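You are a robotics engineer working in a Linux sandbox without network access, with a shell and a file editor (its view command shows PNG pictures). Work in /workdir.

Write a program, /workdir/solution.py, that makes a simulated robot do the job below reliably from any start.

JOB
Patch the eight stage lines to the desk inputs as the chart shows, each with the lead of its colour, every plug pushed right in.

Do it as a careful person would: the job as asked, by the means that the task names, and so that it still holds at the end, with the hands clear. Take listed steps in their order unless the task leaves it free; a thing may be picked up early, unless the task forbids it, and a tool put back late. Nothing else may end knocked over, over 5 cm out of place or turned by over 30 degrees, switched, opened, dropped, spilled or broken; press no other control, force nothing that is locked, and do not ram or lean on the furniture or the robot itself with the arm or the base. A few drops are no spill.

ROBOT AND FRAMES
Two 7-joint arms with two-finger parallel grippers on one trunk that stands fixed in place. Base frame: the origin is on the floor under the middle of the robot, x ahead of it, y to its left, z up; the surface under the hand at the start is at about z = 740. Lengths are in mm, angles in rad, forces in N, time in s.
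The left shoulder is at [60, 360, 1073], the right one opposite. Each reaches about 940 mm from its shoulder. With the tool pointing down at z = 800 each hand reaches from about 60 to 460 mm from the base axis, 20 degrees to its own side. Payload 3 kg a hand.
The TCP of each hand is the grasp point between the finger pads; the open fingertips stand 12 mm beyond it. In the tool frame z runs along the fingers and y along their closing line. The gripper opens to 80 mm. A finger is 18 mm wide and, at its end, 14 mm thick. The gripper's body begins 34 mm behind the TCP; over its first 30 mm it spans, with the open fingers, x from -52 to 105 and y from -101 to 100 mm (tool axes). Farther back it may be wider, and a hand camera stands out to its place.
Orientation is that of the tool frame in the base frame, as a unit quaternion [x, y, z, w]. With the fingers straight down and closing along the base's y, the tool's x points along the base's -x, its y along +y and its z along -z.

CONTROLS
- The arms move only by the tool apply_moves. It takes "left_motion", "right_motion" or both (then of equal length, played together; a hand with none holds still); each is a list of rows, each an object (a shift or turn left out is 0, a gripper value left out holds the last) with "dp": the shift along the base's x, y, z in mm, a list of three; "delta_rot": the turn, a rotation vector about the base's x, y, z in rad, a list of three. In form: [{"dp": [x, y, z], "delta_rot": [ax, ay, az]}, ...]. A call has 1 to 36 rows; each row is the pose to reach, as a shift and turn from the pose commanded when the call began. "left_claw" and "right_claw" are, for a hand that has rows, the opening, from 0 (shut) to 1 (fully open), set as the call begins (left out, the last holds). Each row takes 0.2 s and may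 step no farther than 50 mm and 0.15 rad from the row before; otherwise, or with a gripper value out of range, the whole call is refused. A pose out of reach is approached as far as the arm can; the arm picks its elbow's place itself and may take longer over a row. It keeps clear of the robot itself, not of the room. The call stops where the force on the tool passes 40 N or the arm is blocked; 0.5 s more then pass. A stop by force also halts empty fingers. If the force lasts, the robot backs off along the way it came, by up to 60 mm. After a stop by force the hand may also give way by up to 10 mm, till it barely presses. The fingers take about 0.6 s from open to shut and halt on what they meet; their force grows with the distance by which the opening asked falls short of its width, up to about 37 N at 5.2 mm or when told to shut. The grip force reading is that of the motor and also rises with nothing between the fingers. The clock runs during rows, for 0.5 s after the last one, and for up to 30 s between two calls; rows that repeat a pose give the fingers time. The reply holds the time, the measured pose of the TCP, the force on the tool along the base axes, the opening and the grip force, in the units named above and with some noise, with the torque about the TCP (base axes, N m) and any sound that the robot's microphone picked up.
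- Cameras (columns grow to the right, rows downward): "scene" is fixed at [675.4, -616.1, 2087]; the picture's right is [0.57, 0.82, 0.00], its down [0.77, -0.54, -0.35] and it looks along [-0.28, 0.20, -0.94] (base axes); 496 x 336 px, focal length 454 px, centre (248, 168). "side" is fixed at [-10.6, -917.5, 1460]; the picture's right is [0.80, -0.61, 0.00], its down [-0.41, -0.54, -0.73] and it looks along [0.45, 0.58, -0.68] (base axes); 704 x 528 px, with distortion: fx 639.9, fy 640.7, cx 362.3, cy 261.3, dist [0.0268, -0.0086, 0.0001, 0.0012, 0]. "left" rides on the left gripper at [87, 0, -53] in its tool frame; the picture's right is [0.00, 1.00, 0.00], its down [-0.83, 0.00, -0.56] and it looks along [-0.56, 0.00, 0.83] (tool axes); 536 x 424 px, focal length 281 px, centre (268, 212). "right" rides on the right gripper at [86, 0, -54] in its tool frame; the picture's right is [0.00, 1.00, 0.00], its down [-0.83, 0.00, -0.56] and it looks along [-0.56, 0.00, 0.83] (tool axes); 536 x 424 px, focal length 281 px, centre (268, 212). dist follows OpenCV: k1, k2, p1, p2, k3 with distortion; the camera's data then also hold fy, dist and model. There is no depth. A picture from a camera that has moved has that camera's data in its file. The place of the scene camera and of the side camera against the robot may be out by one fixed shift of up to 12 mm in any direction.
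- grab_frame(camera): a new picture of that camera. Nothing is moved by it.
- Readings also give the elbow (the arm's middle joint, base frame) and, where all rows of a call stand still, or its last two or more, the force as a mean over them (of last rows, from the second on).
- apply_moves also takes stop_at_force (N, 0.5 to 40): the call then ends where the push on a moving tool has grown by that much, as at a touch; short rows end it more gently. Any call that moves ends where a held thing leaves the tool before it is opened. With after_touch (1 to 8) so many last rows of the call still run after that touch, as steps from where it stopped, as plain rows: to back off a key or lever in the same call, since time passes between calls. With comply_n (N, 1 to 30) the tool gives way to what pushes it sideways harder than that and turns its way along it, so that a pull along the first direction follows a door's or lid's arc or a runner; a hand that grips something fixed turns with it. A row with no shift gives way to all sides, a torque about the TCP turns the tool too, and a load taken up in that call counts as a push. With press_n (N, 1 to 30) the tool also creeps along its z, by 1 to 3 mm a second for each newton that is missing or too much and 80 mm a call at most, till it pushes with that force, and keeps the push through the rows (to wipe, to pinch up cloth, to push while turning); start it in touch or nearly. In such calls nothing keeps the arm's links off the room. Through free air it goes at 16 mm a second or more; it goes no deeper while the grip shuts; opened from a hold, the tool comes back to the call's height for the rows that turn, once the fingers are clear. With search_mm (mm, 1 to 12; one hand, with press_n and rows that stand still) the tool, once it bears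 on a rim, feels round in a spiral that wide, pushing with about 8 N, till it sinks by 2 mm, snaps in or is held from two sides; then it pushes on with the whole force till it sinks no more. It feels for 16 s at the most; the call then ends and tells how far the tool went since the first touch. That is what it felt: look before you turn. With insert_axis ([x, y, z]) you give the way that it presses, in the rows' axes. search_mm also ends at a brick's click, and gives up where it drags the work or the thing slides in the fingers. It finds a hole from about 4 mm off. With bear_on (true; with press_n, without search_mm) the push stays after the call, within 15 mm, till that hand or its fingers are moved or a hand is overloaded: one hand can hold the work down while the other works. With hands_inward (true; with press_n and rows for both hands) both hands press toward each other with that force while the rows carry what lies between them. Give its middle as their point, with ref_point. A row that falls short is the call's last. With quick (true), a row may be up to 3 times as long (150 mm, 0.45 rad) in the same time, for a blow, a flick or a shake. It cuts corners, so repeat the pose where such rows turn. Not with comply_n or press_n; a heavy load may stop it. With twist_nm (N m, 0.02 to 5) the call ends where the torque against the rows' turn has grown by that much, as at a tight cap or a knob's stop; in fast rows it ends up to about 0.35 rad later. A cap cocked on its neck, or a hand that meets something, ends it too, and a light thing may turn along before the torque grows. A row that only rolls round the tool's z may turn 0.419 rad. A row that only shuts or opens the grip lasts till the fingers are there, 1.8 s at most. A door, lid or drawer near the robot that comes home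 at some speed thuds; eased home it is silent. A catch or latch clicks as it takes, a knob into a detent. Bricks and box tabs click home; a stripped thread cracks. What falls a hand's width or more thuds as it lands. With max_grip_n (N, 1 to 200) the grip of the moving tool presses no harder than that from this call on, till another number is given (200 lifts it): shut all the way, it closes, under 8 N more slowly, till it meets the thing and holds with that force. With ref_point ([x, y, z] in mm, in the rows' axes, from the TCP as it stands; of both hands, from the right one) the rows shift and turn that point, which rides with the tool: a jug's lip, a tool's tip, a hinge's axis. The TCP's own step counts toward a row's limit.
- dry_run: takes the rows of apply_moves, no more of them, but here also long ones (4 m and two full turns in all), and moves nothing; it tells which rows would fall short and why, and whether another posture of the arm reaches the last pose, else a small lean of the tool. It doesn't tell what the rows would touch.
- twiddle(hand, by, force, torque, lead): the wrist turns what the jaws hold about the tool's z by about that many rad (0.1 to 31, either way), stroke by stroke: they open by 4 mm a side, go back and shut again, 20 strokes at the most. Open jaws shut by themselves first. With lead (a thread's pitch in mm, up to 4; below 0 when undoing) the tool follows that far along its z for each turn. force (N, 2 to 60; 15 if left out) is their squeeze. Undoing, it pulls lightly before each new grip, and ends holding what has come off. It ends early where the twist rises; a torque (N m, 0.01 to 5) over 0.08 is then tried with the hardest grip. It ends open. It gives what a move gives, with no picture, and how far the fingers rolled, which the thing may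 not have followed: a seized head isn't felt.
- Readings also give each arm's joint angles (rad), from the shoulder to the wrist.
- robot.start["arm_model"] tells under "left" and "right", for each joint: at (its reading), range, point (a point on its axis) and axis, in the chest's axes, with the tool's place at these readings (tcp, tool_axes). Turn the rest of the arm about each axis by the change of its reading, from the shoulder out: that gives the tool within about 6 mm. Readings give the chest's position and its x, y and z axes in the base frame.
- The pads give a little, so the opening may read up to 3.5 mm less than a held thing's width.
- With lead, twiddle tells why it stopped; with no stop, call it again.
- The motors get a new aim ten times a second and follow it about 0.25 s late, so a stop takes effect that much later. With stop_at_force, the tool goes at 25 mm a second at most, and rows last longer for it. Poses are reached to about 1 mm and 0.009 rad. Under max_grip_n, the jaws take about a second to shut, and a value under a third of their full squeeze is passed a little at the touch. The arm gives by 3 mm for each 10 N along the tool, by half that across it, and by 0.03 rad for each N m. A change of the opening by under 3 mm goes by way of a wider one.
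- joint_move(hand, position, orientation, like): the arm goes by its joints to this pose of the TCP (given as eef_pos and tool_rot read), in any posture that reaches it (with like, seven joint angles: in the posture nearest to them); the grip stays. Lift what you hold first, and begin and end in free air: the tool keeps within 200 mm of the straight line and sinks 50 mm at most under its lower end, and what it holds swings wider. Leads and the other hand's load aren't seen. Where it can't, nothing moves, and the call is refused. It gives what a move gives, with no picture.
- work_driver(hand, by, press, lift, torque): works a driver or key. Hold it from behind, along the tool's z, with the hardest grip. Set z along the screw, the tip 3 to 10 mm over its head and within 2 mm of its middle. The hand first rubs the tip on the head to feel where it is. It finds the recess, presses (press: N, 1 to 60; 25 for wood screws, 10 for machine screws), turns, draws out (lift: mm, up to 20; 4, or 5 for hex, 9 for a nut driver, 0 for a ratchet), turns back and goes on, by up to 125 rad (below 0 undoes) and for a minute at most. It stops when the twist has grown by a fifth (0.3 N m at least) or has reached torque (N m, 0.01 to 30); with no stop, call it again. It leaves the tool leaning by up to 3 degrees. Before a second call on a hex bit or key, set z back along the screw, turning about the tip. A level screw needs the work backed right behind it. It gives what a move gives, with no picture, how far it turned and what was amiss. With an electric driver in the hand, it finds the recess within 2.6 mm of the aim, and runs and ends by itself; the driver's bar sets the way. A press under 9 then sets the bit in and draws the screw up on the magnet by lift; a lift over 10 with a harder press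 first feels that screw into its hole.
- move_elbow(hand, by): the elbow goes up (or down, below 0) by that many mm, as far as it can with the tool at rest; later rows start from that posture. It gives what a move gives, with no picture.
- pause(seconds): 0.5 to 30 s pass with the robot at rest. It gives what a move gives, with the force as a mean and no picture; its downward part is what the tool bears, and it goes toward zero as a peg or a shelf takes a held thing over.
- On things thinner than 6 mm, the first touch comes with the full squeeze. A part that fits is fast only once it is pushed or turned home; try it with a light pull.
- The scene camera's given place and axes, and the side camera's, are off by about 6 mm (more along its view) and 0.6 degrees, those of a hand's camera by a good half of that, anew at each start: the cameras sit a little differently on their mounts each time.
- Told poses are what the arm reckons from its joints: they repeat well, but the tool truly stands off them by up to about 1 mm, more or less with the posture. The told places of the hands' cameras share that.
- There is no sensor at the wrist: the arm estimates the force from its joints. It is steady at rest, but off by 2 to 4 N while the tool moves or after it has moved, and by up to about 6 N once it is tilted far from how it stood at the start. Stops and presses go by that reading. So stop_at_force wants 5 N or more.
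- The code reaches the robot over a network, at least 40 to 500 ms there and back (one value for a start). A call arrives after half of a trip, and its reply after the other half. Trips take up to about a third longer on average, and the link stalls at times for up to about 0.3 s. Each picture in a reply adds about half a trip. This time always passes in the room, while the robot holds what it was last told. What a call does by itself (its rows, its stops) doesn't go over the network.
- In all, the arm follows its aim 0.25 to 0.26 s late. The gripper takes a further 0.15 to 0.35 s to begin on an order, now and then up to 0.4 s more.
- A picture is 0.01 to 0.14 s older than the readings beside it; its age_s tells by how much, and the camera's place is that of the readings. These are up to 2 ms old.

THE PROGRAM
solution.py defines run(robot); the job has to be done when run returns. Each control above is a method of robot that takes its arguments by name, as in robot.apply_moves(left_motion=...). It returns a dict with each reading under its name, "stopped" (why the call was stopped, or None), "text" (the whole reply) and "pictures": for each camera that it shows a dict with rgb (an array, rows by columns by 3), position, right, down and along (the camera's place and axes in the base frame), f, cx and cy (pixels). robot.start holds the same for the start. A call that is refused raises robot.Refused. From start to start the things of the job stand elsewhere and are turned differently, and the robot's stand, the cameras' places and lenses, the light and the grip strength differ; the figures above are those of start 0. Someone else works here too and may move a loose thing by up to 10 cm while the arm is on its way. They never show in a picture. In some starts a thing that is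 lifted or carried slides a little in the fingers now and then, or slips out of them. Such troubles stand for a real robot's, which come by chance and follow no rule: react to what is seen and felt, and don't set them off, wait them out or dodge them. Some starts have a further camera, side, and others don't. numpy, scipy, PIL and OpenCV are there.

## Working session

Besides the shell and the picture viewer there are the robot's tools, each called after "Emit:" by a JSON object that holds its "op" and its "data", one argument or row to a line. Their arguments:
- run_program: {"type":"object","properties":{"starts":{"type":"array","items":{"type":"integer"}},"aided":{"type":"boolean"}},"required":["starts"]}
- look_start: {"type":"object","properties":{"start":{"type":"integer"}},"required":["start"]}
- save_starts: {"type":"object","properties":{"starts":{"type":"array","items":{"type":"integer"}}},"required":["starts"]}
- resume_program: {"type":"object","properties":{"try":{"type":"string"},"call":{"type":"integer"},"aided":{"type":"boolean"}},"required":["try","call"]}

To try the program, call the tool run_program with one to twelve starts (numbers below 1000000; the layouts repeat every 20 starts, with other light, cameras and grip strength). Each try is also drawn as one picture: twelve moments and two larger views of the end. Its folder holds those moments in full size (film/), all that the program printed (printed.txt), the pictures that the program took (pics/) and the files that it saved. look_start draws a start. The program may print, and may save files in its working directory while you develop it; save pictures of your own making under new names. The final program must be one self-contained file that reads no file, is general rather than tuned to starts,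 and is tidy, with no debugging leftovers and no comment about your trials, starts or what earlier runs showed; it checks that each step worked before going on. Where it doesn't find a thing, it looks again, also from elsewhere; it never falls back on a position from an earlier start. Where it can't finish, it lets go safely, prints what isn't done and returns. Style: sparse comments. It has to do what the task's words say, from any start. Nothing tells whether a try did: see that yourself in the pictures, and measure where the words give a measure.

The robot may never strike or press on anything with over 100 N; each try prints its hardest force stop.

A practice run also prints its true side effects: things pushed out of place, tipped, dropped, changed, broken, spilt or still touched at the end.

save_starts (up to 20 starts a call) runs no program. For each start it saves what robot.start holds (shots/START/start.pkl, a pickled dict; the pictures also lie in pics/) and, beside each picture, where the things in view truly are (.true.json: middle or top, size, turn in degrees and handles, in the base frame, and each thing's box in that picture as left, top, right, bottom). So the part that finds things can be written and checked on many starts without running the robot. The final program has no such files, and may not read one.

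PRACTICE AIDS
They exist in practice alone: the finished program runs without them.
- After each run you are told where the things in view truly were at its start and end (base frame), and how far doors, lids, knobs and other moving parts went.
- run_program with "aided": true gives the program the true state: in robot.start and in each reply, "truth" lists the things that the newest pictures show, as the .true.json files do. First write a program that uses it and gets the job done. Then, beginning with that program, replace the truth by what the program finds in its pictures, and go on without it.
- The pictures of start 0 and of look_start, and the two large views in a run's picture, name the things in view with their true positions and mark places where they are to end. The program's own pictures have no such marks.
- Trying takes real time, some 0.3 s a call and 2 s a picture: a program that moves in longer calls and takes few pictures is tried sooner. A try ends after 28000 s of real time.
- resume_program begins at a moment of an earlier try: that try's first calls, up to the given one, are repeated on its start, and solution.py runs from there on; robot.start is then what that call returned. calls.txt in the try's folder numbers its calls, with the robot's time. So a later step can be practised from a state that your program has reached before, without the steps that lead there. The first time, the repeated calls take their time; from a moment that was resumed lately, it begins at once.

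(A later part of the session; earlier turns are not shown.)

```bash
cd /workdir && ls && cat build.sh && wc -l src/*.py solution.py
```

```text
base.py
bpos.py
build.sh
e1.py
e2.py
e3.py
e4.py
ev.sh
geo.py
held2.py
held3.py
held_data.py
lg.sh
lib.py
m.py
mm.py
mock.py
mont.py
pics
runs
shots
sl.sh
solution.py
src
start0
t1.py
t10.py
t11.py
t12.py
t13.py
t14.py
t15.py
t16.py
t17.py
t18.py
t19.py
t2.py
t20.py
t21.py
t22.py
t23.py
t24.py
t25.py
t26.py
t27.py
t28.py
t29.py
t3.py
t4.py
t5.py
t6.py
t7.py
t8.py
t9.py
tmp
#!/bin/bash
cd /workdir; cat src/a_head.py src/b_see.py src/c_hand.py src/d_job.py > solution.py
if [ "$1" != final ]; then cat src/z_debug.py >> solution.py; echo "_SIDE_NOTES = ($1)" >> solution.py; echo "_VARIANTS = {$2}" >> solution.py; cat $3 /dev/null >> solution.py
else python3 - <<'PY'
import re
s=open('solution.py').read()
s=s.replace("    def note(self, *what):\n        pass\n\n","")
s=re.sub(r'(?m)^ *self\.note\(.*\n','',s)
open('solution.py','w').write(s)
PY
fi
python3 -c "import ast;ast.parse(open('solution.py').read())"
   245 src/a_head.py
   245 src/b_see.py
   113 src/c_hand.py
   768 src/d_job.py
    83 src/z_debug.py
  1336 solution.py
  2790 total
```

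```bash
cd /workdir && cat src/d_job.py | sed -n 1,420p
```

```text
LANE_X = -125.0
CARRY_Z, CLEAR_Z, CROSS_Z = 360.0, 170.0, 145.0
LIGHT_GRIP, FULL_GRIP = 12, 200
TRAIL_YAW, FAR_YAW, BACK_YAW = -60, 110, 90
OPEN_X = -146.0
FAIR_GRIP, WORST_GRIP = 5.5, 10.5
SURE = 0.5
LOOSE = 4.0
LOOSE_GIVE = 2.5
SEATED_Z = GRIP_AT + 4 - SHAFT_END
PRESSED_Z = (40.0, 75.0)
SWEEP_R = 18.0
# For a plug that a cable blocks: how far to turn the hand, and from which side to sweep.
RETRIES = ((50, None), (0, 90), (-50, 270), (75, 0), (0, 180), (-100, 45), (50, 225))

Grip = namedtuple('Grip', 'cost pos rot yaw tilt opening')

# How a lead's first plug is brought in: the x along which the other one is trailed, and the yaw at the jack.
Style = namedtuple('Style', 'trail_x yaw')
IN_THE_OPEN, ALONG_THE_WALL, UNDER_A_LOOP = Style(-120, -70), Style(-128, -70), Style(-100, -22)


class Trouble(Exception):
    """A step did not work."""


class OutOfReach(Trouble):
    """A loose plug cannot be taken from where it is."""


class Lost(Trouble):
    """A lead is nowhere to be seen."""


def toward_camera(yaw):
    return -np.array([np.cos(np.radians(yaw)), np.sin(np.radians(yaw)), 0.0])


class Job:
    """Places are in the box's frame; a station is (place, yaw, tilt)."""

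    def __init__(self, robot):
        self.robot = robot
        self.hand = Hand(robot, 'right')
        self.mount = np.zeros(6)
        self.box = self.desk = self.chart = self.lettering = None
        self.last_seen = {colour: [] for colour in PALETTE}
        self.seated = {}
        self.blocked, self.tugged = set(), set()
        self.missed = []
        self.carrying = False

    def note(self, *what):
        pass

    # Moving

    def here(self):
        return self.box.local(self.hand.pos)

    def station(self):
        x, y, z = self.hand.rot[:, 0] @ self.box.axes
        return self.here(), (np.degrees(np.arctan2(-y, -x)) + 135) % 360 - 135, np.degrees(np.arcsin(z))

    def pose(self, place, yaw, tilt=0.0):
        return eased(self.box.world(place), self.box.tool(yaw, tilt))

    def route(self, *stations):
        """Poses from here through the stations, turning the wrist by way of the yaws between."""
        poses, last = [], np.r_[self.station()]
        for station in stations:
            goal = np.r_[tuple(station)]
            count = int(np.ceil(max(np.linalg.norm((goal - last)[:3]) / 140, abs(goal[3] - last[3]) / 24, 1)))
            poses += [self.pose(p[:3], p[3], p[4]) for p in np.linspace(last, goal, count + 1)[1:]]
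            last = goal
        return poses

    def move(self, *poses, **options):
        if not self.hand.go(*poses, **options):
            raise Trouble('the arm did not get there')

    def creep(self, *stations, limit=8):
        """Go slowly; False where something holds the hand back."""
        return self.hand.go(*self.route(*stations), stop_at_force=limit)

    def fly(self, goal, yaw, tilt=0.0, **options):
        """Take the empty hand to a station by way of a level above the leads."""
        if self.here()[2] < CLEAR_Z - 15:
            self.rise()
        over = np.r_[goal[:2], max(goal[2], CLEAR_Z)]
        self.move(*self.route((over, yaw, tilt)), **options)
        if goal[2] < over[2] and not self.creep((goal, yaw, tilt), limit=14):
            raise Trouble('the hand met something on its way down')

    def rise(self):
        """Lift the hand; where a lead has caught on it, sink, and turn or tip the hand back to shed it."""
        (x, y, _), yaw, tilt = self.station()
        turns, tips = [(0, 45, 0), (0, 95, 0)], [(50, 0, 40)]
        ways = (tips + turns if self.carrying else turns + tips) + [(0, -45, 0), (85, 30, 45), (85, -40, 45), (-35, 0, -10)]
        for ahead, swing, tip in ways:
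            place, now, tilt = self.station()
            if self.creep((np.r_[place[:2], max(place[2], CLEAR_Z)], now, tilt), limit=5):
                return
            self.note('snag', self.look(), [], self.here(), self.hand.read('force'))
            self.tugged.update(jack for jack in self.seated if abs(JACKS[jack, 1] - y) < 55)
            aside = [x, y, 0] + ahead * toward_camera(yaw + swing)
            floor = 62 if self.over_box(aside, 25) else 35
            aside[2] = max(self.here()[2] - 25 - tip, floor)
            self.creep((aside, np.clip(yaw + swing, -95, 200), tip), limit=7)
        self.creep(([x, y, 80], yaw, 0), ([x, y, CLEAR_Z], yaw, 0), limit=25)

    def unwind(self):
        """Bring the elbow back over the shoulder if the arm has wound itself round."""
        if abs(self.hand.read('joint angles')[2]) > 1.2:
            self.fly([-70, np.clip(self.here()[1], -100, 100), 280], 0)
            bearing = float(np.arctan2(*(self.hand.pos - SHOULDER)[1::-1]))
            self.hand.swing_to(self.hand.pos, self.hand.rot, [bearing / 2, -0.4, bearing / 2, 2.5, 0.0, 1.0, bearing])

    # Seeing

    def look(self):
        return View(self.hand.picture(), self.mount)

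    def survey(self):
        """Find the box and the leads, calibrate the hand camera and read the chart."""
        Hand(self.robot, 'left').go(([330, 560, 1130], tool(0)))
        for y in (-280, -140, -420, -280):
            self.hand.go(([410, y, 1100], tool(0)))
            view = self.look()
            score, self.box = find_box(view, [500, y])
            if score > 0.5 and self.measure(view):
                break
        else:
            raise Trouble('the patch box is not in sight')
        for place, tilt in (([0, 0, 205], -22), ([-30, 40, 230], -18), ([20, -40, 190], -28), ([-40, 0, 260], -10)):
            self.fly(place, 0, tilt)
            self.chart = read_chart(self.look())
            if self.chart:
                return
        raise Trouble('the chart cannot be read')

    def measure(self, first_view):
        views = [first_view]
        for station in (([20, 0, 110], 0, 15), ([0, 60, 110], -60, 0), ([10, 230, 170], 0, 20),
                        ([0, 90, 95], 90, 0), ([0, -70, 95], 90, 0), ([10, -230, 170], 0, 20)):
            self.move(*self.route(station), opening=80)
            views.append(self.look())
        mount, box, error = calibrate(views, self.box)
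        self.note('survey', error, mount, box.origin)
        if error > 0.8:
            return False
        self.mount, self.box, self.desk = mount, box, box
        self.lettering = panel_lettering(views, box)
        for colour in PALETTE:
            found = [p for view, y in ((views[3], 240), (views[6], -240))
                     for p in self.plugs_in([view], colour, [-20, y, BOARD], 220)]
            self.last_seen[colour] = sorted(found, key=lambda p: -p.score)[:2]
        return True

    def box_in(self, view):
        """The box as this view shows it; if it has been shifted, that is its place from now on."""
        shown = panel_print(view, self.box)[1].mean()
        if shown < 0.45:
            return self.box
        like, box = match_panel(view, self.box, self.lettering, 7, np.arange(-2.5, 2.6, 0.5))
        if like < 0.2 and shown > 0.75:
            like, box = match_panel(view, self.box, self.lettering, 130, np.arange(-40, 41, 2))
        self.note('    box', round(shown, 2), round(like, 2), self.box.local(box.origin), round(box.yaw - self.box.yaw, 2))
        if like < 0.3:
            return self.box
        if np.linalg.norm(box.world(JACKS) - self.box.world(JACKS), axis=1).max() > 4:
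            self.box = box
            self.note('BOX MOVED', self.desk.local(box.origin), box.yaw - self.desk.yaw)
        return box

    def clearance(self, points, others=()):
        """Least distance from points to the box, the plugs in it, the chart and some loose plugs."""
        x, y, z = self.desk.local(points).T
        gap = np.maximum((CHART_FOOT - x) * np.cos(CHART_LEAN) + (z - BOARD) * np.sin(CHART_LEAN), np.abs(y) - CHART_END)
        x, y, z = self.box.local(points).T
        gap = np.minimum(gap, np.max([np.abs(x) - BOX_SIDE, np.abs(y) - BOX_END, z + 1], 0))
        for jack in self.seated:
            beside = np.hypot(x - JACKS[jack, 0], y - JACKS[jack, 1]) - BARREL_R
            gap = np.minimum(gap, np.maximum(beside, z - (BOOT_END - SHAFT_END)))
        for plug in others:
            s = np.clip((points - plug.tip) @ plug.axis, 0, BOOT_END)
            radius = np.where((s > SHAFT_END - 4) & (s < BARREL_END + 4), BARREL_R, SHAFT_R)
            gap = np.minimum(gap, np.linalg.norm(points - plug.at(s), axis=1) - radius + LOOSE_GIVE)
        return gap.min()

    def plugs_in(self, views, colour, around, half, **options):
        """Loose plugs of a colour that the views show, best first."""
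        good = []
        for plug in find_plugs(views, self.box.world(around), half, colour, **options):
            feat, brighter = barrel_colour(views[-1], plug)
            white, grey = (0.8, (0.42, 0.9)) if self.on_box(plug) else (0.3, (-0.6, 0.42))
            shade = {'white': brighter > white, 'grey': grey[0] < brighter < grey[1]}.get(colour, True)
            in_sight = self.clearance(np.linspace(plug.middle, views[-1].pos, 80)) > 1
            if plug.score > 0.42 and colour_misfit(feat, colour) < 1 and shade and in_sight:
                good.append(plug)
        return good

    def plugs_about(self, view, colour, spot, half, **options):
        """Loose plugs on the board or on the box, each on the level that fits it better; best first."""
        on_box = [p for p in self.plugs_in([view], colour, [0, 0, 0], BOX_END + 30, **options)
                  if p.score > 0.51 and self.on_box(p) and not self.in_jack(view, p)]
        found = self.plugs_in([view], colour, [*spot, BOARD], half, **options) + on_box
        return distinct(view, found)

    def on_box(self, plug):
        place = self.box.local(plug.at(SHAFT_END + 5))
        return self.over_box(place, 5) and place[2] > BOARD / 4

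    def in_jack(self, view, plug):
        """Whether what looks like a loose plug is one that stands in a jack."""
        return any(apart(view, plug.middle, self.box.world(JACKS[jack] + 20 * UP)) < 14
                   for jack, colour in self.seated.items() if colour == plug.colour or {colour, plug.colour} == {'white', 'grey'})

    def misses(self, plug):
        return sum(np.linalg.norm(plug.middle - spot) < 12 for spot in self.missed)

    def find_lead(self, colour):
        """The plug of a loose lead that is the easier to take; a doubtful one only if there is no other."""
        def merit(plug):
            return plug.score - 0.05 * self.misses(plug) - 0.06 * self.on_box(plug)

        spots = [self.box.local(plug.middle)[:2] for plug in self.last_seen[colour]]
        found = []
        for x, y in spots + [(LANE_X, 150), (LANE_X, -100), (0, 250), (0, -250), (40, 0), (LANE_X, 330), (LANE_X, -300)]:
            self.fly([np.clip(x + 40, -90, 40), y, CLEAR_Z], 0, 25, opening=80)
            view = self.look()
            self.box_in(view)
            seen = self.plugs_about(view, colour, (x, y), 240)
            if max(map(merit, seen), default=0) < SURE:
                seen += self.plugs_about(view, colour, (x, y), 240, slopes=(0.25, 0.5))
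            found = sorted(distinct(view, found + seen), key=merit, reverse=True)[:2]
            self.note('lead', view, found)
            if found and merit(found[0]) > SURE:
                break
        if not found:
            raise Lost('the lead is not in sight')
        self.last_seen[colour] = found
        return min(found, key=lambda p: min(self.grips(p)[0].cost, WORST_GRIP) + 4 * self.misses(p) - 8 * p.score
                   + 3 * (p.score < SURE) + 2 * self.on_box(p) + abs(self.box.local(p.middle)[0]) / 100)

    def find_partner(self, colour, anchor):
        """The loose plug of a lead whose other plug is in the anchor jack."""
        def merit(plug):
            place = self.box.local(plug.middle)
            within = 30 < np.linalg.norm((place - JACKS[anchor])[:2]) < 280 and place[0] > BOARD_EDGE - 38
            return within * (plug.score - 0.25 * (place[0] > -BOX_SIDE) - 0.1 * self.misses(plug))

        y = JACKS[anchor, 1]
        for place, yaw in (([-90, y + 110, CLEAR_Z], 0), ([-90, y - 60, CLEAR_Z], 0), ([-110, y + 120, CLEAR_Z], 90),
                           ([60, y, CLEAR_Z + 30], 0)):
            self.fly(place, yaw, 25, opening=80)
            view = self.look()
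            self.box_in(view)
            found = self.plugs_about(view, colour, (place[0] - 35, y), 300, slopes=(0.05, 0.4, 0.8), count=8)
            found = sorted((p for p in found if merit(p) > 0.3), key=merit, reverse=True)
            self.note('partner', view, found)
            if found:
                return found[0]
        raise OutOfReach('the second plug is not in sight')

    def inspect(self, jacks, enough):
        """How far the plug in each of these jacks stands out of it; None where no view shows it."""
        views, lifts = [], {}
        for jack in jacks:
            for yaw in (0, -45, 45, 90, -85, 140, None):
                evidence, lift = standing_out(views, self.box.world(JACKS[jack]), self.seated[jack])
                if evidence > enough * (2 if lift > LOOSE else 1) or yaw is None:
                    break
                with suppress(Trouble):
                    self.fly(JACKS[jack] + 85 * toward_camera(yaw) + CLEAR_Z * UP, yaw, 5, opening=80)
                views.append(self.look())
                self.box_in(views[-1])
                self.note('inspect', views[-1], [])
            lifts[jack] = lift if evidence else None
            self.note('    stands', JACK_NAMES[jack], round(evidence, 2), lift)
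        return lifts

    # Handling

    @staticmethod
    def over_box(place, margin=0):
        return abs(place[0]) < BOX_SIDE + margin and abs(place[1]) < BOX_END + margin

    def grip_at(self, aim, yaw, tilt, roll, opening, floor, others, cost):
        """The grip at a point that keeps the fingertips above the floor; want of room adds to its cost."""
        yaw = (yaw + 125) % 360 - 125
        rot = self.box.tool(yaw, tilt, roll)
        aim = aim - rot[:, 2] * (PAD_DEPTH - 1.5)
        fingers = FINGER_POINTS[opening] @ rot.T
        x, _, z = self.desk.local(aim + fingers).T
        least = max(floor - (z + BOARD_THICKNESS * (x < BOARD_EDGE)).min(), 0)
        cost += abs(roll) / 10 + max(42 - opening, 0) / 25 + (opening < 20) + max(abs(yaw + self.box.yaw - 35) - 135, 0) / 12
        grips = []
        for back in (least, least + 1.2, least + 2.5):
            pos = aim - rot[:, 2] * back
            body = pos + HAND_POINTS @ rot.T
            room = min(self.clearance(body), self.box.local(body)[:, 2].min() - BOARD - 8)
            tight = 3 * max(1.5 - room, 0) + 2 * max(3 - self.clearance(pos + fingers, others), 0)
            folded = max(218 - wrist_room(pos - 20 * rot[:, 2], rot), 0) / 5
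            grips.append(Grip(cost + tight + folded + 0.35 * max(back - 1.5, 0) ** 2, pos, rot, yaw, tilt, opening))
            if room > 1.5:
                break
        return min(grips, key=lambda g: g.cost)

    def lie(self, plug):
        """The yaw that has the camera on a plug's cable side, the plug's slope and the level under it."""
        x, y, z = plug.axis @ self.box.axes
        return np.degrees(np.arctan2(-y, -x)), np.degrees(np.arcsin(z)), 0.0 if self.on_box(plug) else BOARD

    def grips(self, plug, others=()):
        """Ways to grip a plug with the camera on the cable's side, best first."""
        heading, slope, ground = self.lie(plug)
        grips = []
        for skew, droop, roll in product((0, -15, 15, -30, 30), (0, -6, 12, 26, 42), (0, -4, 4, -8, 8, -14, 14, -21, 21)):
            cost = (abs(skew) + abs(droop)) / 14 + 0.6 * (skew > 0)
            grips += [self.grip_at(plug.at(GRIP_AT), heading + skew, min(slope, 30) - droop, roll, opening, ground + 0.8,
                                   others, cost) for opening in ((46,) if skew else (42, 26, 21, 18))]
            if grips[0].cost < 0.1:
                break
        return sorted(grips, key=lambda g: g.cost)

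    def rough_grips(self, plug, others):
        """Ways to get enough hold of a plug to move it: from the tip's side, or by the ends of its barrel."""
        heading, _, ground = self.lie(plug)
        across, tilts = unit(np.cross(UP, plug.axis)), (0, -12, 12, -25, 25)
        grips = [self.grip_at(plug.at(s), heading + skew, tilt, roll, opening, ground + 0.8, others, abs(tilt) / 14)
                 for s, skew, tilt, roll, opening in product((42, 55), (0, 180), tilts, (0, -8, 8, -16, 16), (26, 21))]
        top = np.r_[plug.at(47)[:2], self.box.origin[2] + ground + 2 * BARREL_R]
        grips += [self.grip_at(top + aside * across, heading + side * (90 + skew), tilt, 0, 52,
                               ground + 9.2, others, 2 + (abs(tilt) + abs(skew)) / 14 + abs(aside) / 4)
                  for side, skew, aside, tilt in product((1, -1), (0, -15, 15, -30, 30), (0, -4, 4, -7, 7), tilts)]
        return sorted(grips, key=lambda g: g.cost)

    def look_closely(self, plug):
        """A plug and its neighbours as a look from its side and one along it show them."""
        place, grip = self.box.local(plug.middle), self.grips(plug)[0]
        above = self.box.local(grip.pos) + 115 * UP
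        self.fly(above, grip.yaw - np.copysign(75, grip.yaw), -5, opening=42)
        side = self.look()
        self.note('side', side, [])
        if not self.creep((above, grip.yaw, np.clip(grip.tilt, 0, 15)), limit=10):
            raise Trouble('the hand met something above the plug')
        view = self.look()
        around = np.r_[place[:2], 0 if self.on_box(plug) else BOARD]
        lifts = (-BOARD_THICKNESS, 0, 10) if place[0] < BOARD_EDGE + 25 else (0, 10)
        for views in ([side, view], [view], [side]):
            alike = self.plugs_in(views, plug.colour, around, 60, slopes=(0, 0.14, 0.3, 0.55, 0.8),
                                  lifts=lifts if len(views) > 1 else (0,), count=4)
            near = [p for p in alike if np.linalg.norm((p.middle - plug.middle)[:2]) < 22 and p.axis @ plug.axis > 0.5]
            if near:
                break
        self.note('pick', view, near)
        if not near:
            raise Trouble('the plug is not where it was seen')
        others = alike + [p for p in find_plugs([view], self.box.world(around), 70) if p.score > 0.52]
        return near[0], [p for p in others if np.linalg.norm((p.middle - near[0].middle)[:2]) > 14]

    def take(self, grips, worst):
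        """Shut the fingers lightly in the first of these grips that the arm can reach; False if there is none."""
        for grip in [g for g in grips if g.cost < worst][:15]:
            if abs(grip.yaw - self.station()[1]) > 65:
                self.fly(self.box.local(grip.pos) + 115 * UP, grip.yaw)
            way = [eased(grip.pos + 90 * UP, grip.rot), eased(grip.pos - 50 * grip.rot[:, 2], grip.rot),
                   (grip.pos - 20 * grip.rot[:, 2], grip.rot), (grip.pos, grip.rot)]
            if self.hand.can_reach(*way):
                break
        else:
            self.note('no grip', [round(g.cost, 1) for g in grips[:1]])
            return False
        self.note('grip', round(grip.cost, 1), self.box.local(grip.pos), np.array(grip[3:]))
        self.hand.go(*way, opening=grip.opening, stop_at_force=12)
        if np.linalg.norm(self.hand.measured()[0] - grip.pos) > 4 and 40 < grip.opening < 50:
            self.hand.go(*way[-2:], opening=grip.opening - 17, stop_at_force=12)
        if np.linalg.norm(self.hand.measured()[0] - grip.pos) > 5:
            raise Trouble('the hand met something above the plug')
        if not self.hand.go(opening=0, max_grip_n=LIGHT_GRIP):
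            self.hand.shift(UP, opening=0, hold=5)
        self.carrying = self.hand.read('gripper_width') > 11
        return True

    def pick(self, plug):
        """Grip a plug by its barrel. One that lies badly is only taken hold of, to be put down in the open."""
        self.missed.append(plug.middle)
        plug, others = self.look_closely(plug)
        grips = self.grips(plug, others)
        if not self.take(grips, FAIR_GRIP):
            if self.take(self.rough_grips(plug, others), WORST_GRIP):
                heading = (self.lie(plug)[0] + 125) % 360 - 125
                self.note('rough', self.look(), [])
                self.let_go(np.clip(heading, -60, 110) - heading)
                raise Trouble('the plug had to be moved first')
            if not self.take(grips, WORST_GRIP):
                raise OutOfReach('the plug lies where the hand cannot grip it')
        if self.hand.read('gripper_width') > 15:
            self.hand.shift(12 * UP + 8 * plug.axis, hold=4, stop_at_force=8)
        self.check_hold()
        self.missed.clear()

    def check_hold(self):
        if not 11 < self.hand.read('gripper_width') < 16:
            raise Trouble('no plug between the fingers')

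    def style(self, colour):
        """A hand that stays nearly square to the box pushes the loops of other leads back from the jack."""
        y = JACKS[self.chart[colour][1], 1]
        if any(np.prod(JACKS[list(self.chart[other]), 1] - y) < 0 for other in PALETTE if self.done(other)):
            return UNDER_A_LOOP
        return ALONG_THE_WALL if y < -2 * PITCH else IN_THE_OPEN

    def wall_spot(self, colour):
        """Where along the box's near wall this lead's plugs are swung upright."""
        return min(JACKS[self.chart[colour][1], 1] + 40, 136)
```

```bash
cd /workdir && cat src/d_job.py | sed -n 420,770p
```

```text
    def in_lane(self, colour):
        """For the other loose leads that lie in the lane ahead of this one's spot: (nearest y, colour)."""
        points = [(self.box.local(plug.at(s)), other) for other, plugs in self.last_seen.items() if other != colour
                  for plug in plugs for s in (0, BOOT_END)]
        return sorted((y, other) for (x, y, _), other in points if x < LANE_X + 35 and y > self.wall_spot(colour) - 70)

    def lay_out(self, colour, x):
        """Lift the whole lead, and trail its other plug along the lane before the box."""
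        y = self.wall_spot(colour)
        land = max(min([y + 290, 400] + [ahead - 45 for ahead, _ in self.in_lane(colour)]), y + 140)
        (x0, y0, _), yaw, _ = self.station()
        self.last_seen[colour] = []
        self.move(*self.route(([x0, y0, CARRY_Z], yaw, 0)), step=35)
        self.move(*self.route(([LANE_X, y0, CARRY_Z], yaw, 0), ([x, land, CARRY_Z], TRAIL_YAW, 0)), hold=2)
        self.check_hold()
        self.note('hanging')
        arc = [([x, land + (y - land) * t, z], TRAIL_YAW, 0) for t, z in ((0.1, 265), (0.35, 225), (0.7, 150), (0.93, 95))]
        self.move(*self.route(*arc), step=30)
        self.check_hold()
        self.note('laid')

    def bring_round(self, y):
        """Lift a lead's second plug high enough for the hand to turn clear of the cable, and turn it."""
        (x0, y0, _), yaw, tilt = self.station()
        top = np.array([LANE_X - 10, np.clip(y0, y - 90, y + 75), 155])
        if not self.hand.shift(30 * UP, stop_at_force=8):
            raise Trouble('the lead is caught')
        for higher, swing in ((0, 10), (25, 45), (0, -35)):
            if (self.creep((top + higher * UP, np.clip(yaw + swing, -95, 200), tilt))
                    and self.creep(([top[0], (top[1] + y) / 2, 140 + higher], 0.25 * yaw, 28), ([top[0], y, 100], 0, 36))):
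                return self.check_hold()
            self.note('snag', self.look(), [], self.here())
            self.check_hold()
            self.creep(([(x0 + top[0]) / 2, top[1], 80], yaw, tilt), limit=12)
        raise Trouble('the lead is caught')

    def upright(self, y):
        """Swing the plug upright in the fingers, with its tip against the box's near wall."""
        tip = np.array([-BOX_SIDE - SHAFT_R, y, -16.0])
        poses = []
        for t in (0, 0, 0.15, 0.3, 0.45, 0.6, 0.75, 0.88, 1):
            lean, rot = np.radians(50 - 48.5 * t), self.box.tool(0, 40 - 44 * t)
            pad = tip + GRIP_AT * np.array([-np.sin(lean), 0, np.cos(lean)]) - [0 if poses else 14, 0, 0]
            poses.append((self.box.world(pad) - PAD_DEPTH * rot[:, 2], rot))
        self.move(*self.route((self.box.local(poses[0][0]) + [-8, 0, 40], 0, 36)), poses[0], stop_at_force=10)
        self.check_hold()
        self.note('at wall')
        self.move(*poses[1:], hold=1, stop_at_force=14)
        self.note('upright')
        self.hand.shift(self.box.axes @ [-6, 0, 0], hold=3, opening=0, max_grip_n=FULL_GRIP)
        self.check_hold()

    def look_at_held(self):
        """One picture, as a view in the tool's frame and as a view of the room."""
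        self.check_hold()
        picture = self.hand.picture()
        return View({**picture, **self.hand.camera}, self.mount), View(picture, self.mount)

    def carry(self, colour, jack, tethered):
        """Take the upright plug to its jack, turning the hand so that the lead's loop stands untwisted."""
        far, near = JACKS[list(self.chart[colour]), 1]
        yaw = self.style(colour).yaw if not tethered else FAR_YAW if far > near else BACK_YAW
        level = CROSS_Z if tethered else 80
        (x0, y0, _), yaw0, _ = self.station()
        over = (JACKS[jack] + level * UP, yaw, 0)
        if not self.creep(([x0, y0 if tethered else JACKS[jack, 1], level], yaw0, 0), over):
            self.note('snag', self.look(), [], self.here())
            self.rise()
            if not self.creep((JACKS[jack] + CROSS_Z * UP, yaw, 0)):
                raise Trouble('the lead is caught')
        self.lower_to(jack, yaw)

    def lower_to(self, jack, yaw):
        for _ in range(2):
            if self.creep((JACKS[jack] + 84 * UP, yaw, 0), limit=12):
                break

    def sweep(self, mouth, rot, bearing):
        """Push cables away from a jack with the held plug, coming down beside it and circling it."""
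        def beside(angle, height=2.0):
            return mouth + SWEEP_R * self.box.axes @ -toward_camera(bearing + angle) + height * UP, rot

        self.hand.go(beside(0, 20), beside(0), *[beside(a) for a in range(180, 541, 45)], stop_at_force=7)
        self.hand.go((np.r_[self.hand.pos[:2], mouth[2] + 3], rot), (mouth + 3 * UP, rot), hold=1, stop_at_force=14)

    def enter(self, colour, jack, yaw, held, bearing):
        """Set the held plug's tip into the jack; returns the pose that has the tip level with the rim."""
        for attempt, aside in enumerate((0, 0, -3, 3)):
            in_hand, view = self.look_at_held()
            plug = held_plug(held + [in_hand], colour, 0.04 if held else 0.07)
            self.note('held', in_hand, [plug], plug.tip, round(np.degrees(plug.axis[0]), 1))
            if plug.score < 0.2 or not 46 < plug.tip[2] < 78:
                raise Trouble('the plug does not stand right in the fingers')
            rot = self.box.tool(yaw)
            rot = turn(np.cross(rot @ plug.axis, UP)) @ rot
            mouth = self.box_in(view).world(JACKS[jack]) - rot @ (plug.tip + [aside, 0, 0])
            if bearing is None:
                self.hand.go((mouth + 7 * UP, rot), hold=1, stop_at_force=14)
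            else:
                self.sweep(mouth, rot, bearing)
                self.note('swept', self.look(), [], bearing)
            self.hand.go((mouth - 12 * UP, rot), stop_at_force=10)
            depth = mouth[2] - self.hand.measured()[0][2]
            self.note('entered', round(depth, 1))
            on_a_cable = depth < -4
            if depth < 8.5 and not (on_a_cable and attempt < 2):
                self.hand.go(hold=2, press_n=18, search_mm=5, insert_axis=[0, 0, -1])
                depth, mouth[:2] = mouth[2] - self.hand.pos[2] - max(depth, 0), self.hand.pos[:2]
            if depth >= 8.5:
                return mouth, rot
            held, bearing = [], 90 + 135 * attempt if on_a_cable else None
            self.move((mouth + 16 * UP, rot))
        raise Trouble('the plug does not find its jack')

    def push_home(self, mouth, rot):
        """Push the plug in, with a new grip if it has slid; True if it snapped home."""
        for push in (37, 41, 45):
            stopped = not self.hand.go((mouth - push * UP, rot), step=4, hold=1, stop_at_force=30)
            snapped = self.hand.heard('snap')
            if snapped or stopped or self.hand.read('force')[2] > 23:
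                break
        travel = mouth - self.hand.measured()[0]
        self.note('pushed', snapped, -travel @ rot, self.hand.read('force'))
        if snapped or travel[2] < 22:
            return snapped
        self.loosen()
        self.hand.go((np.r_[self.hand.pos[:2], self.box.origin[2] + SEATED_Z + 4], rot), stop_at_force=12)
        self.hand.go(opening=0, max_grip_n=FULL_GRIP, hold=2)
        self.hand.shift(-11 * UP, step=4, hold=1, stop_at_force=24)
        return self.hand.heard('snap')

    def draw_out(self):
        """Twist the held plug out of its jack."""
        (place, yaw, _), sounds = self.station(), self.hand.sounds
        way = [(place + z * UP, yaw + swing, 0) for z, swing in ((8, -20), (18, 10), (30, -15), (52, 0))]
        self.hand.go(*self.route(*way), hold=3)
        self.hand.sounds = sounds
        self.check_hold()

    def seat(self, colour, jack, held):
        """Press the held plug home. A cable under its collar blocks it: then draw it out, turn and sweep."""
        first_yaw = self.station()[1]
        share = 1.0 if colour in self.seated.values() else 0.3
        self.hand.heard('snap')
        for count, (swing, bearing) in enumerate(((0, None), *RETRIES)):
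            yaw = np.clip(first_yaw + share * swing, -90, 180)
            if count:
                self.note('blocked', self.look(), [])
                self.draw_out()
                self.creep((JACKS[jack] + 125 * UP, self.station()[1], 0), (JACKS[jack] + CROSS_Z * UP, yaw, 0))
                self.lower_to(jack, yaw)
            snapped = self.push_home(*self.enter(colour, jack, yaw, [] if count else held, bearing))
            if snapped:
                break
        if not snapped and self.here()[2] > SEATED_Z + 6:
            self.draw_out()
            raise Trouble('the plug does not go in')
        self.seated[jack] = colour
        (self.blocked.discard if snapped else self.blocked.add)(jack)
        self.note('in', JACK_NAMES[jack], snapped)
        self.release()
        self.unwind()

    def loosen(self):
        self.hand.go((np.r_[self.hand.pos[:2], self.hand.measured()[0][2]], self.hand.rot), opening=20, hold=3)

    def release(self):
        """Let go of a seated plug, and lift the hand out from among the leads."""
        self.loosen()
        self.carrying = False
        pos, rot = self.hand.pos, self.hand.rot
        self.hand.go((pos + 28 * UP, rot), (pos + 45 * UP + 12 * rot[:, 0], rot), stop_at_force=6)
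        self.rise()

    def take_seated(self, jack, lift=0.0):
        """Grip the plug in a jack, with no cable beside it; False, with the hand clear again, if there is none."""
        for yaw, opening in ((90, 26), (-65, 21), (40, 20), (125, 21)):
            self.fly(JACKS[jack] + 80 * UP, yaw, opening=opening)
            self.hand.go(self.pose(JACKS[jack] + (SEATED_Z + lift) * UP, yaw), stop_at_force=20)
            self.hand.go(opening=0, max_grip_n=FULL_GRIP)
            width = self.hand.read('gripper_width')
            self.note('took', yaw, width)
            if 11 < width < 13.9:
                return True
            low = self.here()[2] < SEATED_Z + lift + 6
            self.release()
            if width <= 11 and low:
                return False
        raise Trouble('cables are in the way of the plug')

    def press_home(self, jack):
        """Press on a plug from above with the shut fingers; returns the height at which they were stopped."""
        self.fly(JACKS[jack] + 100 * UP, 90, opening=0)
        self.creep((JACKS[jack] + 35 * UP, 90, 0), limit=20)
        height = self.here()[2]
        self.note('PRESS', self.look(), [], JACK_NAMES[jack], self.here(), self.hand.read('force'))
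        self.tugged.discard(jack)
        self.rise()
        return height

    def pull_out(self, jack):
        """Take a plug out of its jack; if it slips from the fingers, feel whether it is still there."""
        self.note('PULL', JACK_NAMES[jack])
        self.carrying = self.take_seated(jack, 4.0 * (jack in self.blocked))
        colour = self.seated.pop(jack)
        if not self.carrying:
            raise Trouble('the jack is empty')
        try:
            self.draw_out()
        except Trouble:
            self.let_go()
            if PRESSED_Z[0] < self.press_home(jack) < PRESSED_Z[1]:
                self.seated[jack] = colour
            raise

    def let_go(self, swing=0.0):
        """Put down whatever is held, in the open unless its lead is caught, and lift the hand clear."""
        (x, y, z), yaw, _ = self.station()
        if self.carrying and self.hand.read('gripper_width') > 4:
            lying = z < 22
            level = z + 12 * lying if x < -BOX_SIDE and z < 100 else max(z - 40, 100)
            if self.creep(([x, y, level], yaw, 0), limit=6) and self.hand.read('force')[2] > -5:
                self.creep(([OPEN_X, np.clip(y + (0 if lying else 50), -200, 250), level], yaw, 0), limit=6)
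            x, y, _ = self.here()
            floor = (-22 if lying else 20) + 46 * self.over_box([x, y], 15)
            self.creep(([x, y, floor], np.clip(yaw + swing, -95, 190) if lying else np.clip(yaw, 0, 100), 0), limit=9)
        self.carrying = False
        self.hand.go(opening=min(self.hand.read('gripper_width') + 14, 80), hold=4)
        self.rise()

    # The job

    def secure(self, enough):
        """Press in again the plugs that were tugged at or seem to stand out; returns the jacks that stay in doubt."""
        jacks = set(self.seated)
        for presses_left in (3, 2, 1, 0):
            jacks = (jacks | self.tugged) & (set(self.seated) - self.blocked)
            tugged = jacks & self.tugged if presses_left else set()
            lifts = self.inspect(sorted(jacks - tugged), enough)
            if presses_left == 3:
                jacks = tugged | {jack for jack, lift in lifts.items() if lift is None or lift > LOOSE / 2}
            else:
                jacks = tugged | {jack for jack, lift in lifts.items() if (lift or 0) > LOOSE}
            for jack in sorted(jacks) if presses_left else ():
                with suppress(Trouble):
                    if self.press_home(jack) < PRESSED_Z[0]:
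                        del self.seated[jack]
        return jacks

    def done(self, colour):
        return all(jack in self.seated for jack in self.chart[colour])

    def take_back(self, colour, jack):
        """Take a lead's only plug out again and lay the lead out anew; a lead that is caught goes back in."""
        self.pull_out(jack)
        place, yaw, _ = self.station()
        if not self.creep((place + 90 * UP, yaw, 0), ([LANE_X, place[1], 260], yaw, 0), limit=6):
            self.creep((np.r_[place[:2], max(self.here()[2] - 40, place[2])], yaw, 0), (place, yaw, 0), limit=14)
            self.seat(colour, jack, [])
            raise Trouble('the lead is caught')
        self.lay_out(colour, OPEN_X)

    def plug_one(self, colour, afresh):
        """Put the lead's next plug in; afresh, take out the one that is in and lay the lead out again."""
        far, near = self.chart[colour]
        anchor = next((jack for jack in (near, far) if jack in self.seated), None)
        tethered = anchor is not None and not afresh
        self.unwind()
        if tethered:
            self.pick(self.find_partner(colour, anchor))
            self.bring_round(self.wall_spot(colour))
        elif anchor is None:
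            self.pick(self.find_lead(colour))
            self.lay_out(colour, self.style(colour).trail_x)
        else:
            self.take_back(colour, anchor)
        if tethered or anchor is None:
            self.upright(self.wall_spot(colour))
        jack = far if tethered and anchor == near else near
        held = self.look_at_held()[0]
        self.carry(colour, jack, tethered)
        self.seat(colour, jack, [held])

    def reseat(self, jack):
        colour = self.seated[jack]
        self.pull_out(jack)
        self.seat(colour, jack, [])

    def attempt(self, step, *what):
        """Take a step, and clear up after it; returns the trouble that ended it, if any."""
        outcome = None
        try:
            step(*what)
        except (Trouble, self.robot.Refused) as trouble:
            self.note('TROUBLE', self.look(), [], trouble)
            outcome = trouble
            self.let_go()
        if self.hand.heard('pop'):
            self.secure(0.3)
        return outcome

    def patch(self, colour):
        self.missed.clear()
        stuck = 0
        for _ in range(12):
            trouble = self.attempt(self.plug_one, colour, stuck >= 3)
            if self.done(colour) or isinstance(trouble, Lost):
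                return
            stuck = 0 if trouble is None else 3 if isinstance(trouble, OutOfReach) else stuck % 3 + 1

    def next_colour(self, todo):
        """From right to left, but first a lead that lies where that one is to be laid out."""
        colour = max(todo, key=lambda c: self.chart[c][1])
        return next((other for y, other in self.in_lane(colour) if other in todo and y < JACKS[self.chart[colour][1], 1] + 240), colour)

    def work(self):
        """Patch all leads; returns the jacks whose plugs may not be right in."""
        self.survey()
        for _ in range(3):
            todo = [colour for colour in PALETTE if not self.done(colour)]
            while todo:
                colour = self.next_colour(todo)
                todo.remove(colour)
                self.note('=====', colour)
                self.patch(colour)
            for jack in sorted(self.blocked):
                if jack in self.seated:
                    self.attempt(self.reseat, jack)
            self.note('===== inspection')
            self.blocked |= self.secure(0.7)
            if len(self.seated) == len(JACKS) and not self.blocked:
                break
        self.note('end', self.look(), [])
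        self.fly([-60, 0, 280], 0, opening=80)
        return sorted(self.blocked & set(self.seated))


def run(robot):
    job = Job(robot)
    try:
        for jack in job.work():
            print(f'Not done: the plug in jack {JACK_NAMES[jack]} may not be right in.')
    except (Trouble, robot.Refused) as trouble:
        print(f'Gave up: {trouble}.')
        if job.chart:
            job.let_go()
    left = [colour for colour in PALETTE if not (job.chart and job.done(colour))]
    print(f'Not done: the {", ".join(left)} lead.' if left else 'All eight leads are patched.')
```

```bash
cd /workdir && cat src/c_hand.py src/z_debug.py
```

```text
class Hand:
    """One arm, with the pose that it was last told to take."""

    def __init__(self, robot, side):
        self.robot, self.side = robot, side
        self.reply = robot.start
        self.sounds = ''
        self.pos, self.rot = self.measured()
        camera = robot.start['pictures'].get(side) or self.picture()
        self.camera = {name: np.array(camera[name]) @ self.rot for name in ('right', 'down', 'along')}
        self.camera['position'] = (camera['position'] - self.pos) @ self.rot

    def read(self, name):
        return self.reply[f'{self.side}_{name}']

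    def measured(self):
        return np.array(self.read('eef_pos'), float), Rotation.from_quat(self.read('tool_rot')).as_matrix()

    def steps(self, poses, step):
        out, (pos, rot) = [], (self.pos, self.rot)
        for goal, goal_rot in poses:
            shift, swing = np.asarray(goal, float) - pos, turn_between(rot, goal_rot)
            count = int(np.ceil(max(np.linalg.norm(shift) / step, np.linalg.norm(swing) / 0.145, 1e-6)))
            out += [(pos + shift * k / count, turn(swing * k / count) @ rot) for k in range(1, count + 1)]
            pos, rot = out[-1]
        return out

    def rows(self, poses):
        rows = [{'dp': (p - self.pos).tolist(), 'delta_rot': turn_between(self.rot, r).tolist()} for p, r in poses]
        return {f'{self.side}_motion': rows}

    def can_reach(self, *poses):
        return 'fall short' not in self.robot.dry_run(**self.rows(poses))['text']

    def go(self, *poses, step=48.0, hold=0, opening=None, **options):
        """Move through the poses; False if the hand was stopped or stayed far from the last one."""
        todo = self.steps(poses or [(self.pos, self.rot)], step)
        todo += todo[-1:] * hold
        if opening is not None:
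            options[f'{self.side}_claw'] = opening / 80
        for first in range(0, len(todo), 36):
            part = todo[first:first + 36]
            self.reply = self.robot.apply_moves(**self.rows(part), **options)
            self.sounds += self.reply['text'].partition('heard')[2]
            self.pos, self.rot = part[-1]
            pos, rot = self.measured()
            off, loaded = np.linalg.norm(pos - self.pos), np.linalg.norm(self.read('force')) > 5
            failed = self.reply['stopped'] or off > 12 or np.linalg.norm(turn_between(rot, self.rot)) > 0.15
            if failed or 'press_n' in options or 'out of reach' in self.reply['text'] or (off > 3 and not loaded):
                self.pos, self.rot = pos, rot
            if failed:
                return False
        return True

    def heard(self, sound):
        """Whether there was such a sound since this was last asked."""
        there = sound in self.sounds
        self.sounds = self.sounds.replace(sound, '')
        return there

    def shift(self, by, **options):
        return self.go((self.pos + by, self.rot), **options)

    def swing_to(self, pos, rot, like):
        try:
            self.reply = self.robot.joint_move(hand=self.side, position=list(map(float, pos)), like=like,
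                                               orientation=Rotation.from_matrix(rot).as_quat().tolist())
        except self.robot.Refused:
            return
        self.pos, self.rot = self.measured()

    def picture(self):
        return self.robot.grab_frame(camera=self.side)['pictures'][self.side]


def block_points(x, y, z):
    axes = [np.linspace(a, b, int(np.ceil(abs(b - a) / 11)) + 1) for a, b in (x, y, z)]
    return np.stack(np.meshgrid(*axes), -1).reshape(-1, 3)


HAND_POINTS = np.vstack([block_points((-32, 32), (-101, 101), (-34, -58)),
                         block_points((-52, -32), (-17, 17), (-34, -70)),
                         block_points((68, 105), (-18, 18), (-36, -70))])
SHOULDER = np.array([60.0, -360.0, 1073.0])


def finger_points(opening):
    inner = opening / 2
    one = np.vstack([block_points((-9, 9), (inner, inner + 14), (-9, 12)),
                     block_points((-10, 10), (inner + 10, inner + 26), (-22, -34))])
    return np.vstack([one, one * [1, -1, 1]])


FINGER_POINTS = {opening: finger_points(opening) for opening in (18, 21, 26, 42, 46, 52)}


def wrist_room(pos, rot):
    """Distance from the shoulder to the wrist; the elbow folds no further than to about 215."""
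    arm = pos - 210 * rot[:, 2] - SHOULDER
    along = arm @ rot[:, 2]
    return np.hypot(along, np.sqrt(max(arm @ arm - along ** 2, 0)) - 88)


def eased(pos, rot):
    """The pose, with the wrist leaned away from the shoulder where the arm would be folded up."""
    axis = np.cross(UP, unit((pos - SHOULDER) * [1, 1, 0]))
    for lean in np.radians(np.arange(0, 31, 2.0)):
        leaned = turn(axis * lean) @ rot
        if wrist_room(pos, leaned) > 226:
            break
    return pos, leaned



# ---- development wrapper ----
import pickle as _pk, time as _tm
np.set_printoptions(precision=1, suppress=True, linewidth=220)
_log = open('log.txt', 'w', buffering=1)
_state = {'n': 0, 'call': 0, 't0': _tm.time(), 'job': None}


class _Robot:
    def __init__(self, robot):
        self._r, self.start, self.Refused = robot, robot.start, robot.Refused

    def __getattr__(self, name):
        def call(**kw):
            o = getattr(self._r, name)(**kw)
            _state['call'] += 1
            if 'right_eef_pos' in o and name != 'grab_frame':
                extra = [l for l in o['text'].split('\n') if not l.startswith(('time', 'left_', 'right_', 'chest', 'right joints', 'left joints', 'stops so'))]
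                job = _state['job']
                p = np.array(o['right_eef_pos'])
                p = job.box.local(p) if job and job.box else p
                rows = len(kw.get('right_motion', []))
                print(f"    #{_state['call']} {name} t={o['time']:.1f} real={_tm.time() - _state['t0']:.0f} rows={rows} p={p} F={o['right_force']} w={o['right_gripper_width']} q={np.round(o['right_joint angles'], 1).tolist()}", *extra, file=_log)
            elif name == 'dry_run':
                print(f"    #{_state['call']} dry {o['text']}", file=_log)
            if 'truth' in o:
                _state['truth'] = o['truth']
            return o
        return call


def _note(self, *what):
    _state['job'] = self
    what = list(what)
    if len(what) > 1 and isinstance(what[1], View):
        _state['n'] += 1
        view, plugs = what[1], what[2]
        name = f"n{_state['n']:03d}_{what[0].replace(' ', '_')}"
        pic = dict(rgb=view.rgb, f=view.f, cx=view.centre[0] + .5, cy=view.centre[1] + .5, position=view.told_pos,
                   right=view.told_axes[:, 0], down=view.told_axes[:, 1], along=view.told_axes[:, 2])
        _pk.dump(dict(pictures={'right': pic}, mount=self.mount, box=(self.box.origin, self.box.yaw), pose=self.hand.measured(),
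                      plugs=[(p.tip, p.axis, p.score, p.colour) for p in plugs], seated=dict(self.seated), truth=_state.get('truth'),
                      width=self.hand.read('gripper_width')), open(name + '.pkl', 'wb'))
        im = view.rgb.copy()
        pr = np.array([(0, 2), (2, 3.175), (30, 3.175), (30, 7), (35, 7), (61, 7), (64, 4.5), (72, 3.3)], float)
        s, r = np.r_[pr[:, 0], pr[::-1, 0]], np.r_[pr[:, 1], -pr[::-1, 1]]
        for p in plugs:
            uv = view.project(on_plug(view, p.tip[None], p.axis[None], s, r, 90 + 0 * s)[0])
            cv2.polylines(im, [np.rint(uv * 16).astype(np.int32)], True, (255, 0, 255), 1, cv2.LINE_AA, 4)
        cv2.imwrite(name + '.jpg', im[:, :, ::-1])
        what[0:3] = [name, [(p.colour, self.box.local(p.middle).round() if what[0] != 'held' else '', 'hd', round(np.degrees(np.arctan2(-p.axis[1], -p.axis[0]))), 'sl', round(np.degrees(np.arcsin(p.axis[2]))), round(p.score, 2)) for p in plugs]]
    elif what[0] in _SIDE_NOTES and 'side' in self.robot.start['pictures']:
        _state['n'] += 1
        cv2.imwrite(f"n{_state['n']:03d}_side_{what[0].replace(' ', '_')}.jpg", self.robot.grab_frame(camera='side')['pictures']['side']['rgb'][:, :, ::-1])
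    print(*what, file=_log)


Job.note = _note
_run = run


import os as _os
_START = int(_os.getcwd().split('start')[-1]) if 'start' in _os.getcwd() else -1


def run(robot):
    globals().update(_VARIANTS.get(_START, {}))
    _run(_Robot(robot))
    print('real', round(_tm.time() - _state['t0']))


def _restore(robot, path):
    job = Job(_Robot(robot))
    o = _pk.load(open('/workdir/runs/' + path, 'rb'))
    job.mount, job.box, job.seated = o['mount'], Box(*o['box']), dict(o['seated'])
    job.desk = job.box
    job.chart = {'red': (0, 9), 'orange': (1, 8), 'yellow': (5, 11), 'green': (2, 12), 'blue': (4, 14), 'purple': (3, 10), 'white': (6, 15), 'grey': (7, 13)}
    import glob
    views = [View(_pk.load(open(f, 'rb'))['pictures']['right'], job.mount) for f in sorted(glob.glob('/workdir/runs/' + path.split('/')[0] + '/n00*.pkl')) if 'held' not in f]
    job.lettering = panel_lettering(views, job.box)
    _state['job'] = job
    return job
```

```bash
cd /workdir && ./build.sh "" "" && cat mock.py | head -80 && nproc && cp -r src tmp/src_025
```

```text
import pickle,glob,os,sys,numpy as np
from scipy.spatial.transform import Rotation as R
lib=[]
for f in sum([glob.glob(f'/workdir/runs/{d}/*.pkl') for d in sys.argv[1:]],[]):
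    o=pickle.load(open(f,'rb'))
    if 'right' in o.get('pictures',{}): lib.append(o['pictures']['right'])
class M:
    class Refused(Exception): pass
    def __init__(s):
        s.start=pickle.load(open('/workdir/shots/0/start.pkl','rb')); s.o=dict(s.start); s.n=0
    def apply_moves(s,**k):
        s.o=dict(s.o); s.o['text']='heard: snap' if s.n%400<60 else ''; s.n+=1
        for h in('left','right'):
            if h+'_motion' in k:
                rows=k[h+'_motion']; assert 1<=len(rows)<=36
                last=(np.zeros(3),R.identity())
                for r in rows:
                    c=(np.array(r['dp']),R.from_rotvec(r['delta_rot']))
                    assert np.linalg.norm(c[0]-last[0])<=50 and (c[1]*last[1].inv()).magnitude()<=.15
                    last=c
                s.o[h+'_eef_pos']=(np.array(s.o[h+'_eef_pos'])+last[0]).tolist()
                s.o[h+'_tool_rot']=(last[1]*R.from_quat(s.o[h+'_tool_rot'])).as_quat().tolist()
                if h+'_claw' in k: s.o[h+'_gripper_width']=k[h+'_claw']*80 or 13.2
        return s.o
    def dry_run(s,**k): return dict(text='every row is in reach')
    def pause(s,**k): return s.o
    def joint_move(s,hand,position,orientation,like=None):
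        s.o=dict(s.o); s.o[hand+'_eef_pos']=list(position); s.o[hand+'_tool_rot']=list(orientation); return s.o
    def grab_frame(s,camera):
        if camera!='right': return dict(pictures={camera:s.start['pictures'][camera]})
        rot=R.from_quat(s.o['right_tool_rot']).as_matrix(); c=np.array(s.o['right_eef_pos'])+rot@[86,0,-54]; a=rot@[-.56,0,.83]
        return dict(pictures={'right':min(lib,key=lambda p:np.linalg.norm(p['position']-c)+150*np.linalg.norm(p['along']-a))})
os.makedirs('/workdir/tmp/mock',exist_ok=True); os.chdir('/workdir/tmp/mock'); os.system('rm -f n0* n1* n2*')
g={}; exec(compile(open('/workdir/solution.py').read(),'/workdir/solution.py','exec'),g); g['held_plug']=lambda v,c,r=None: g['Plug']([1,0,61],[0,0,-1],.5,c); g['LEADS']=int(os.environ.get('LEADS',2)); g['run'](M())
2
```

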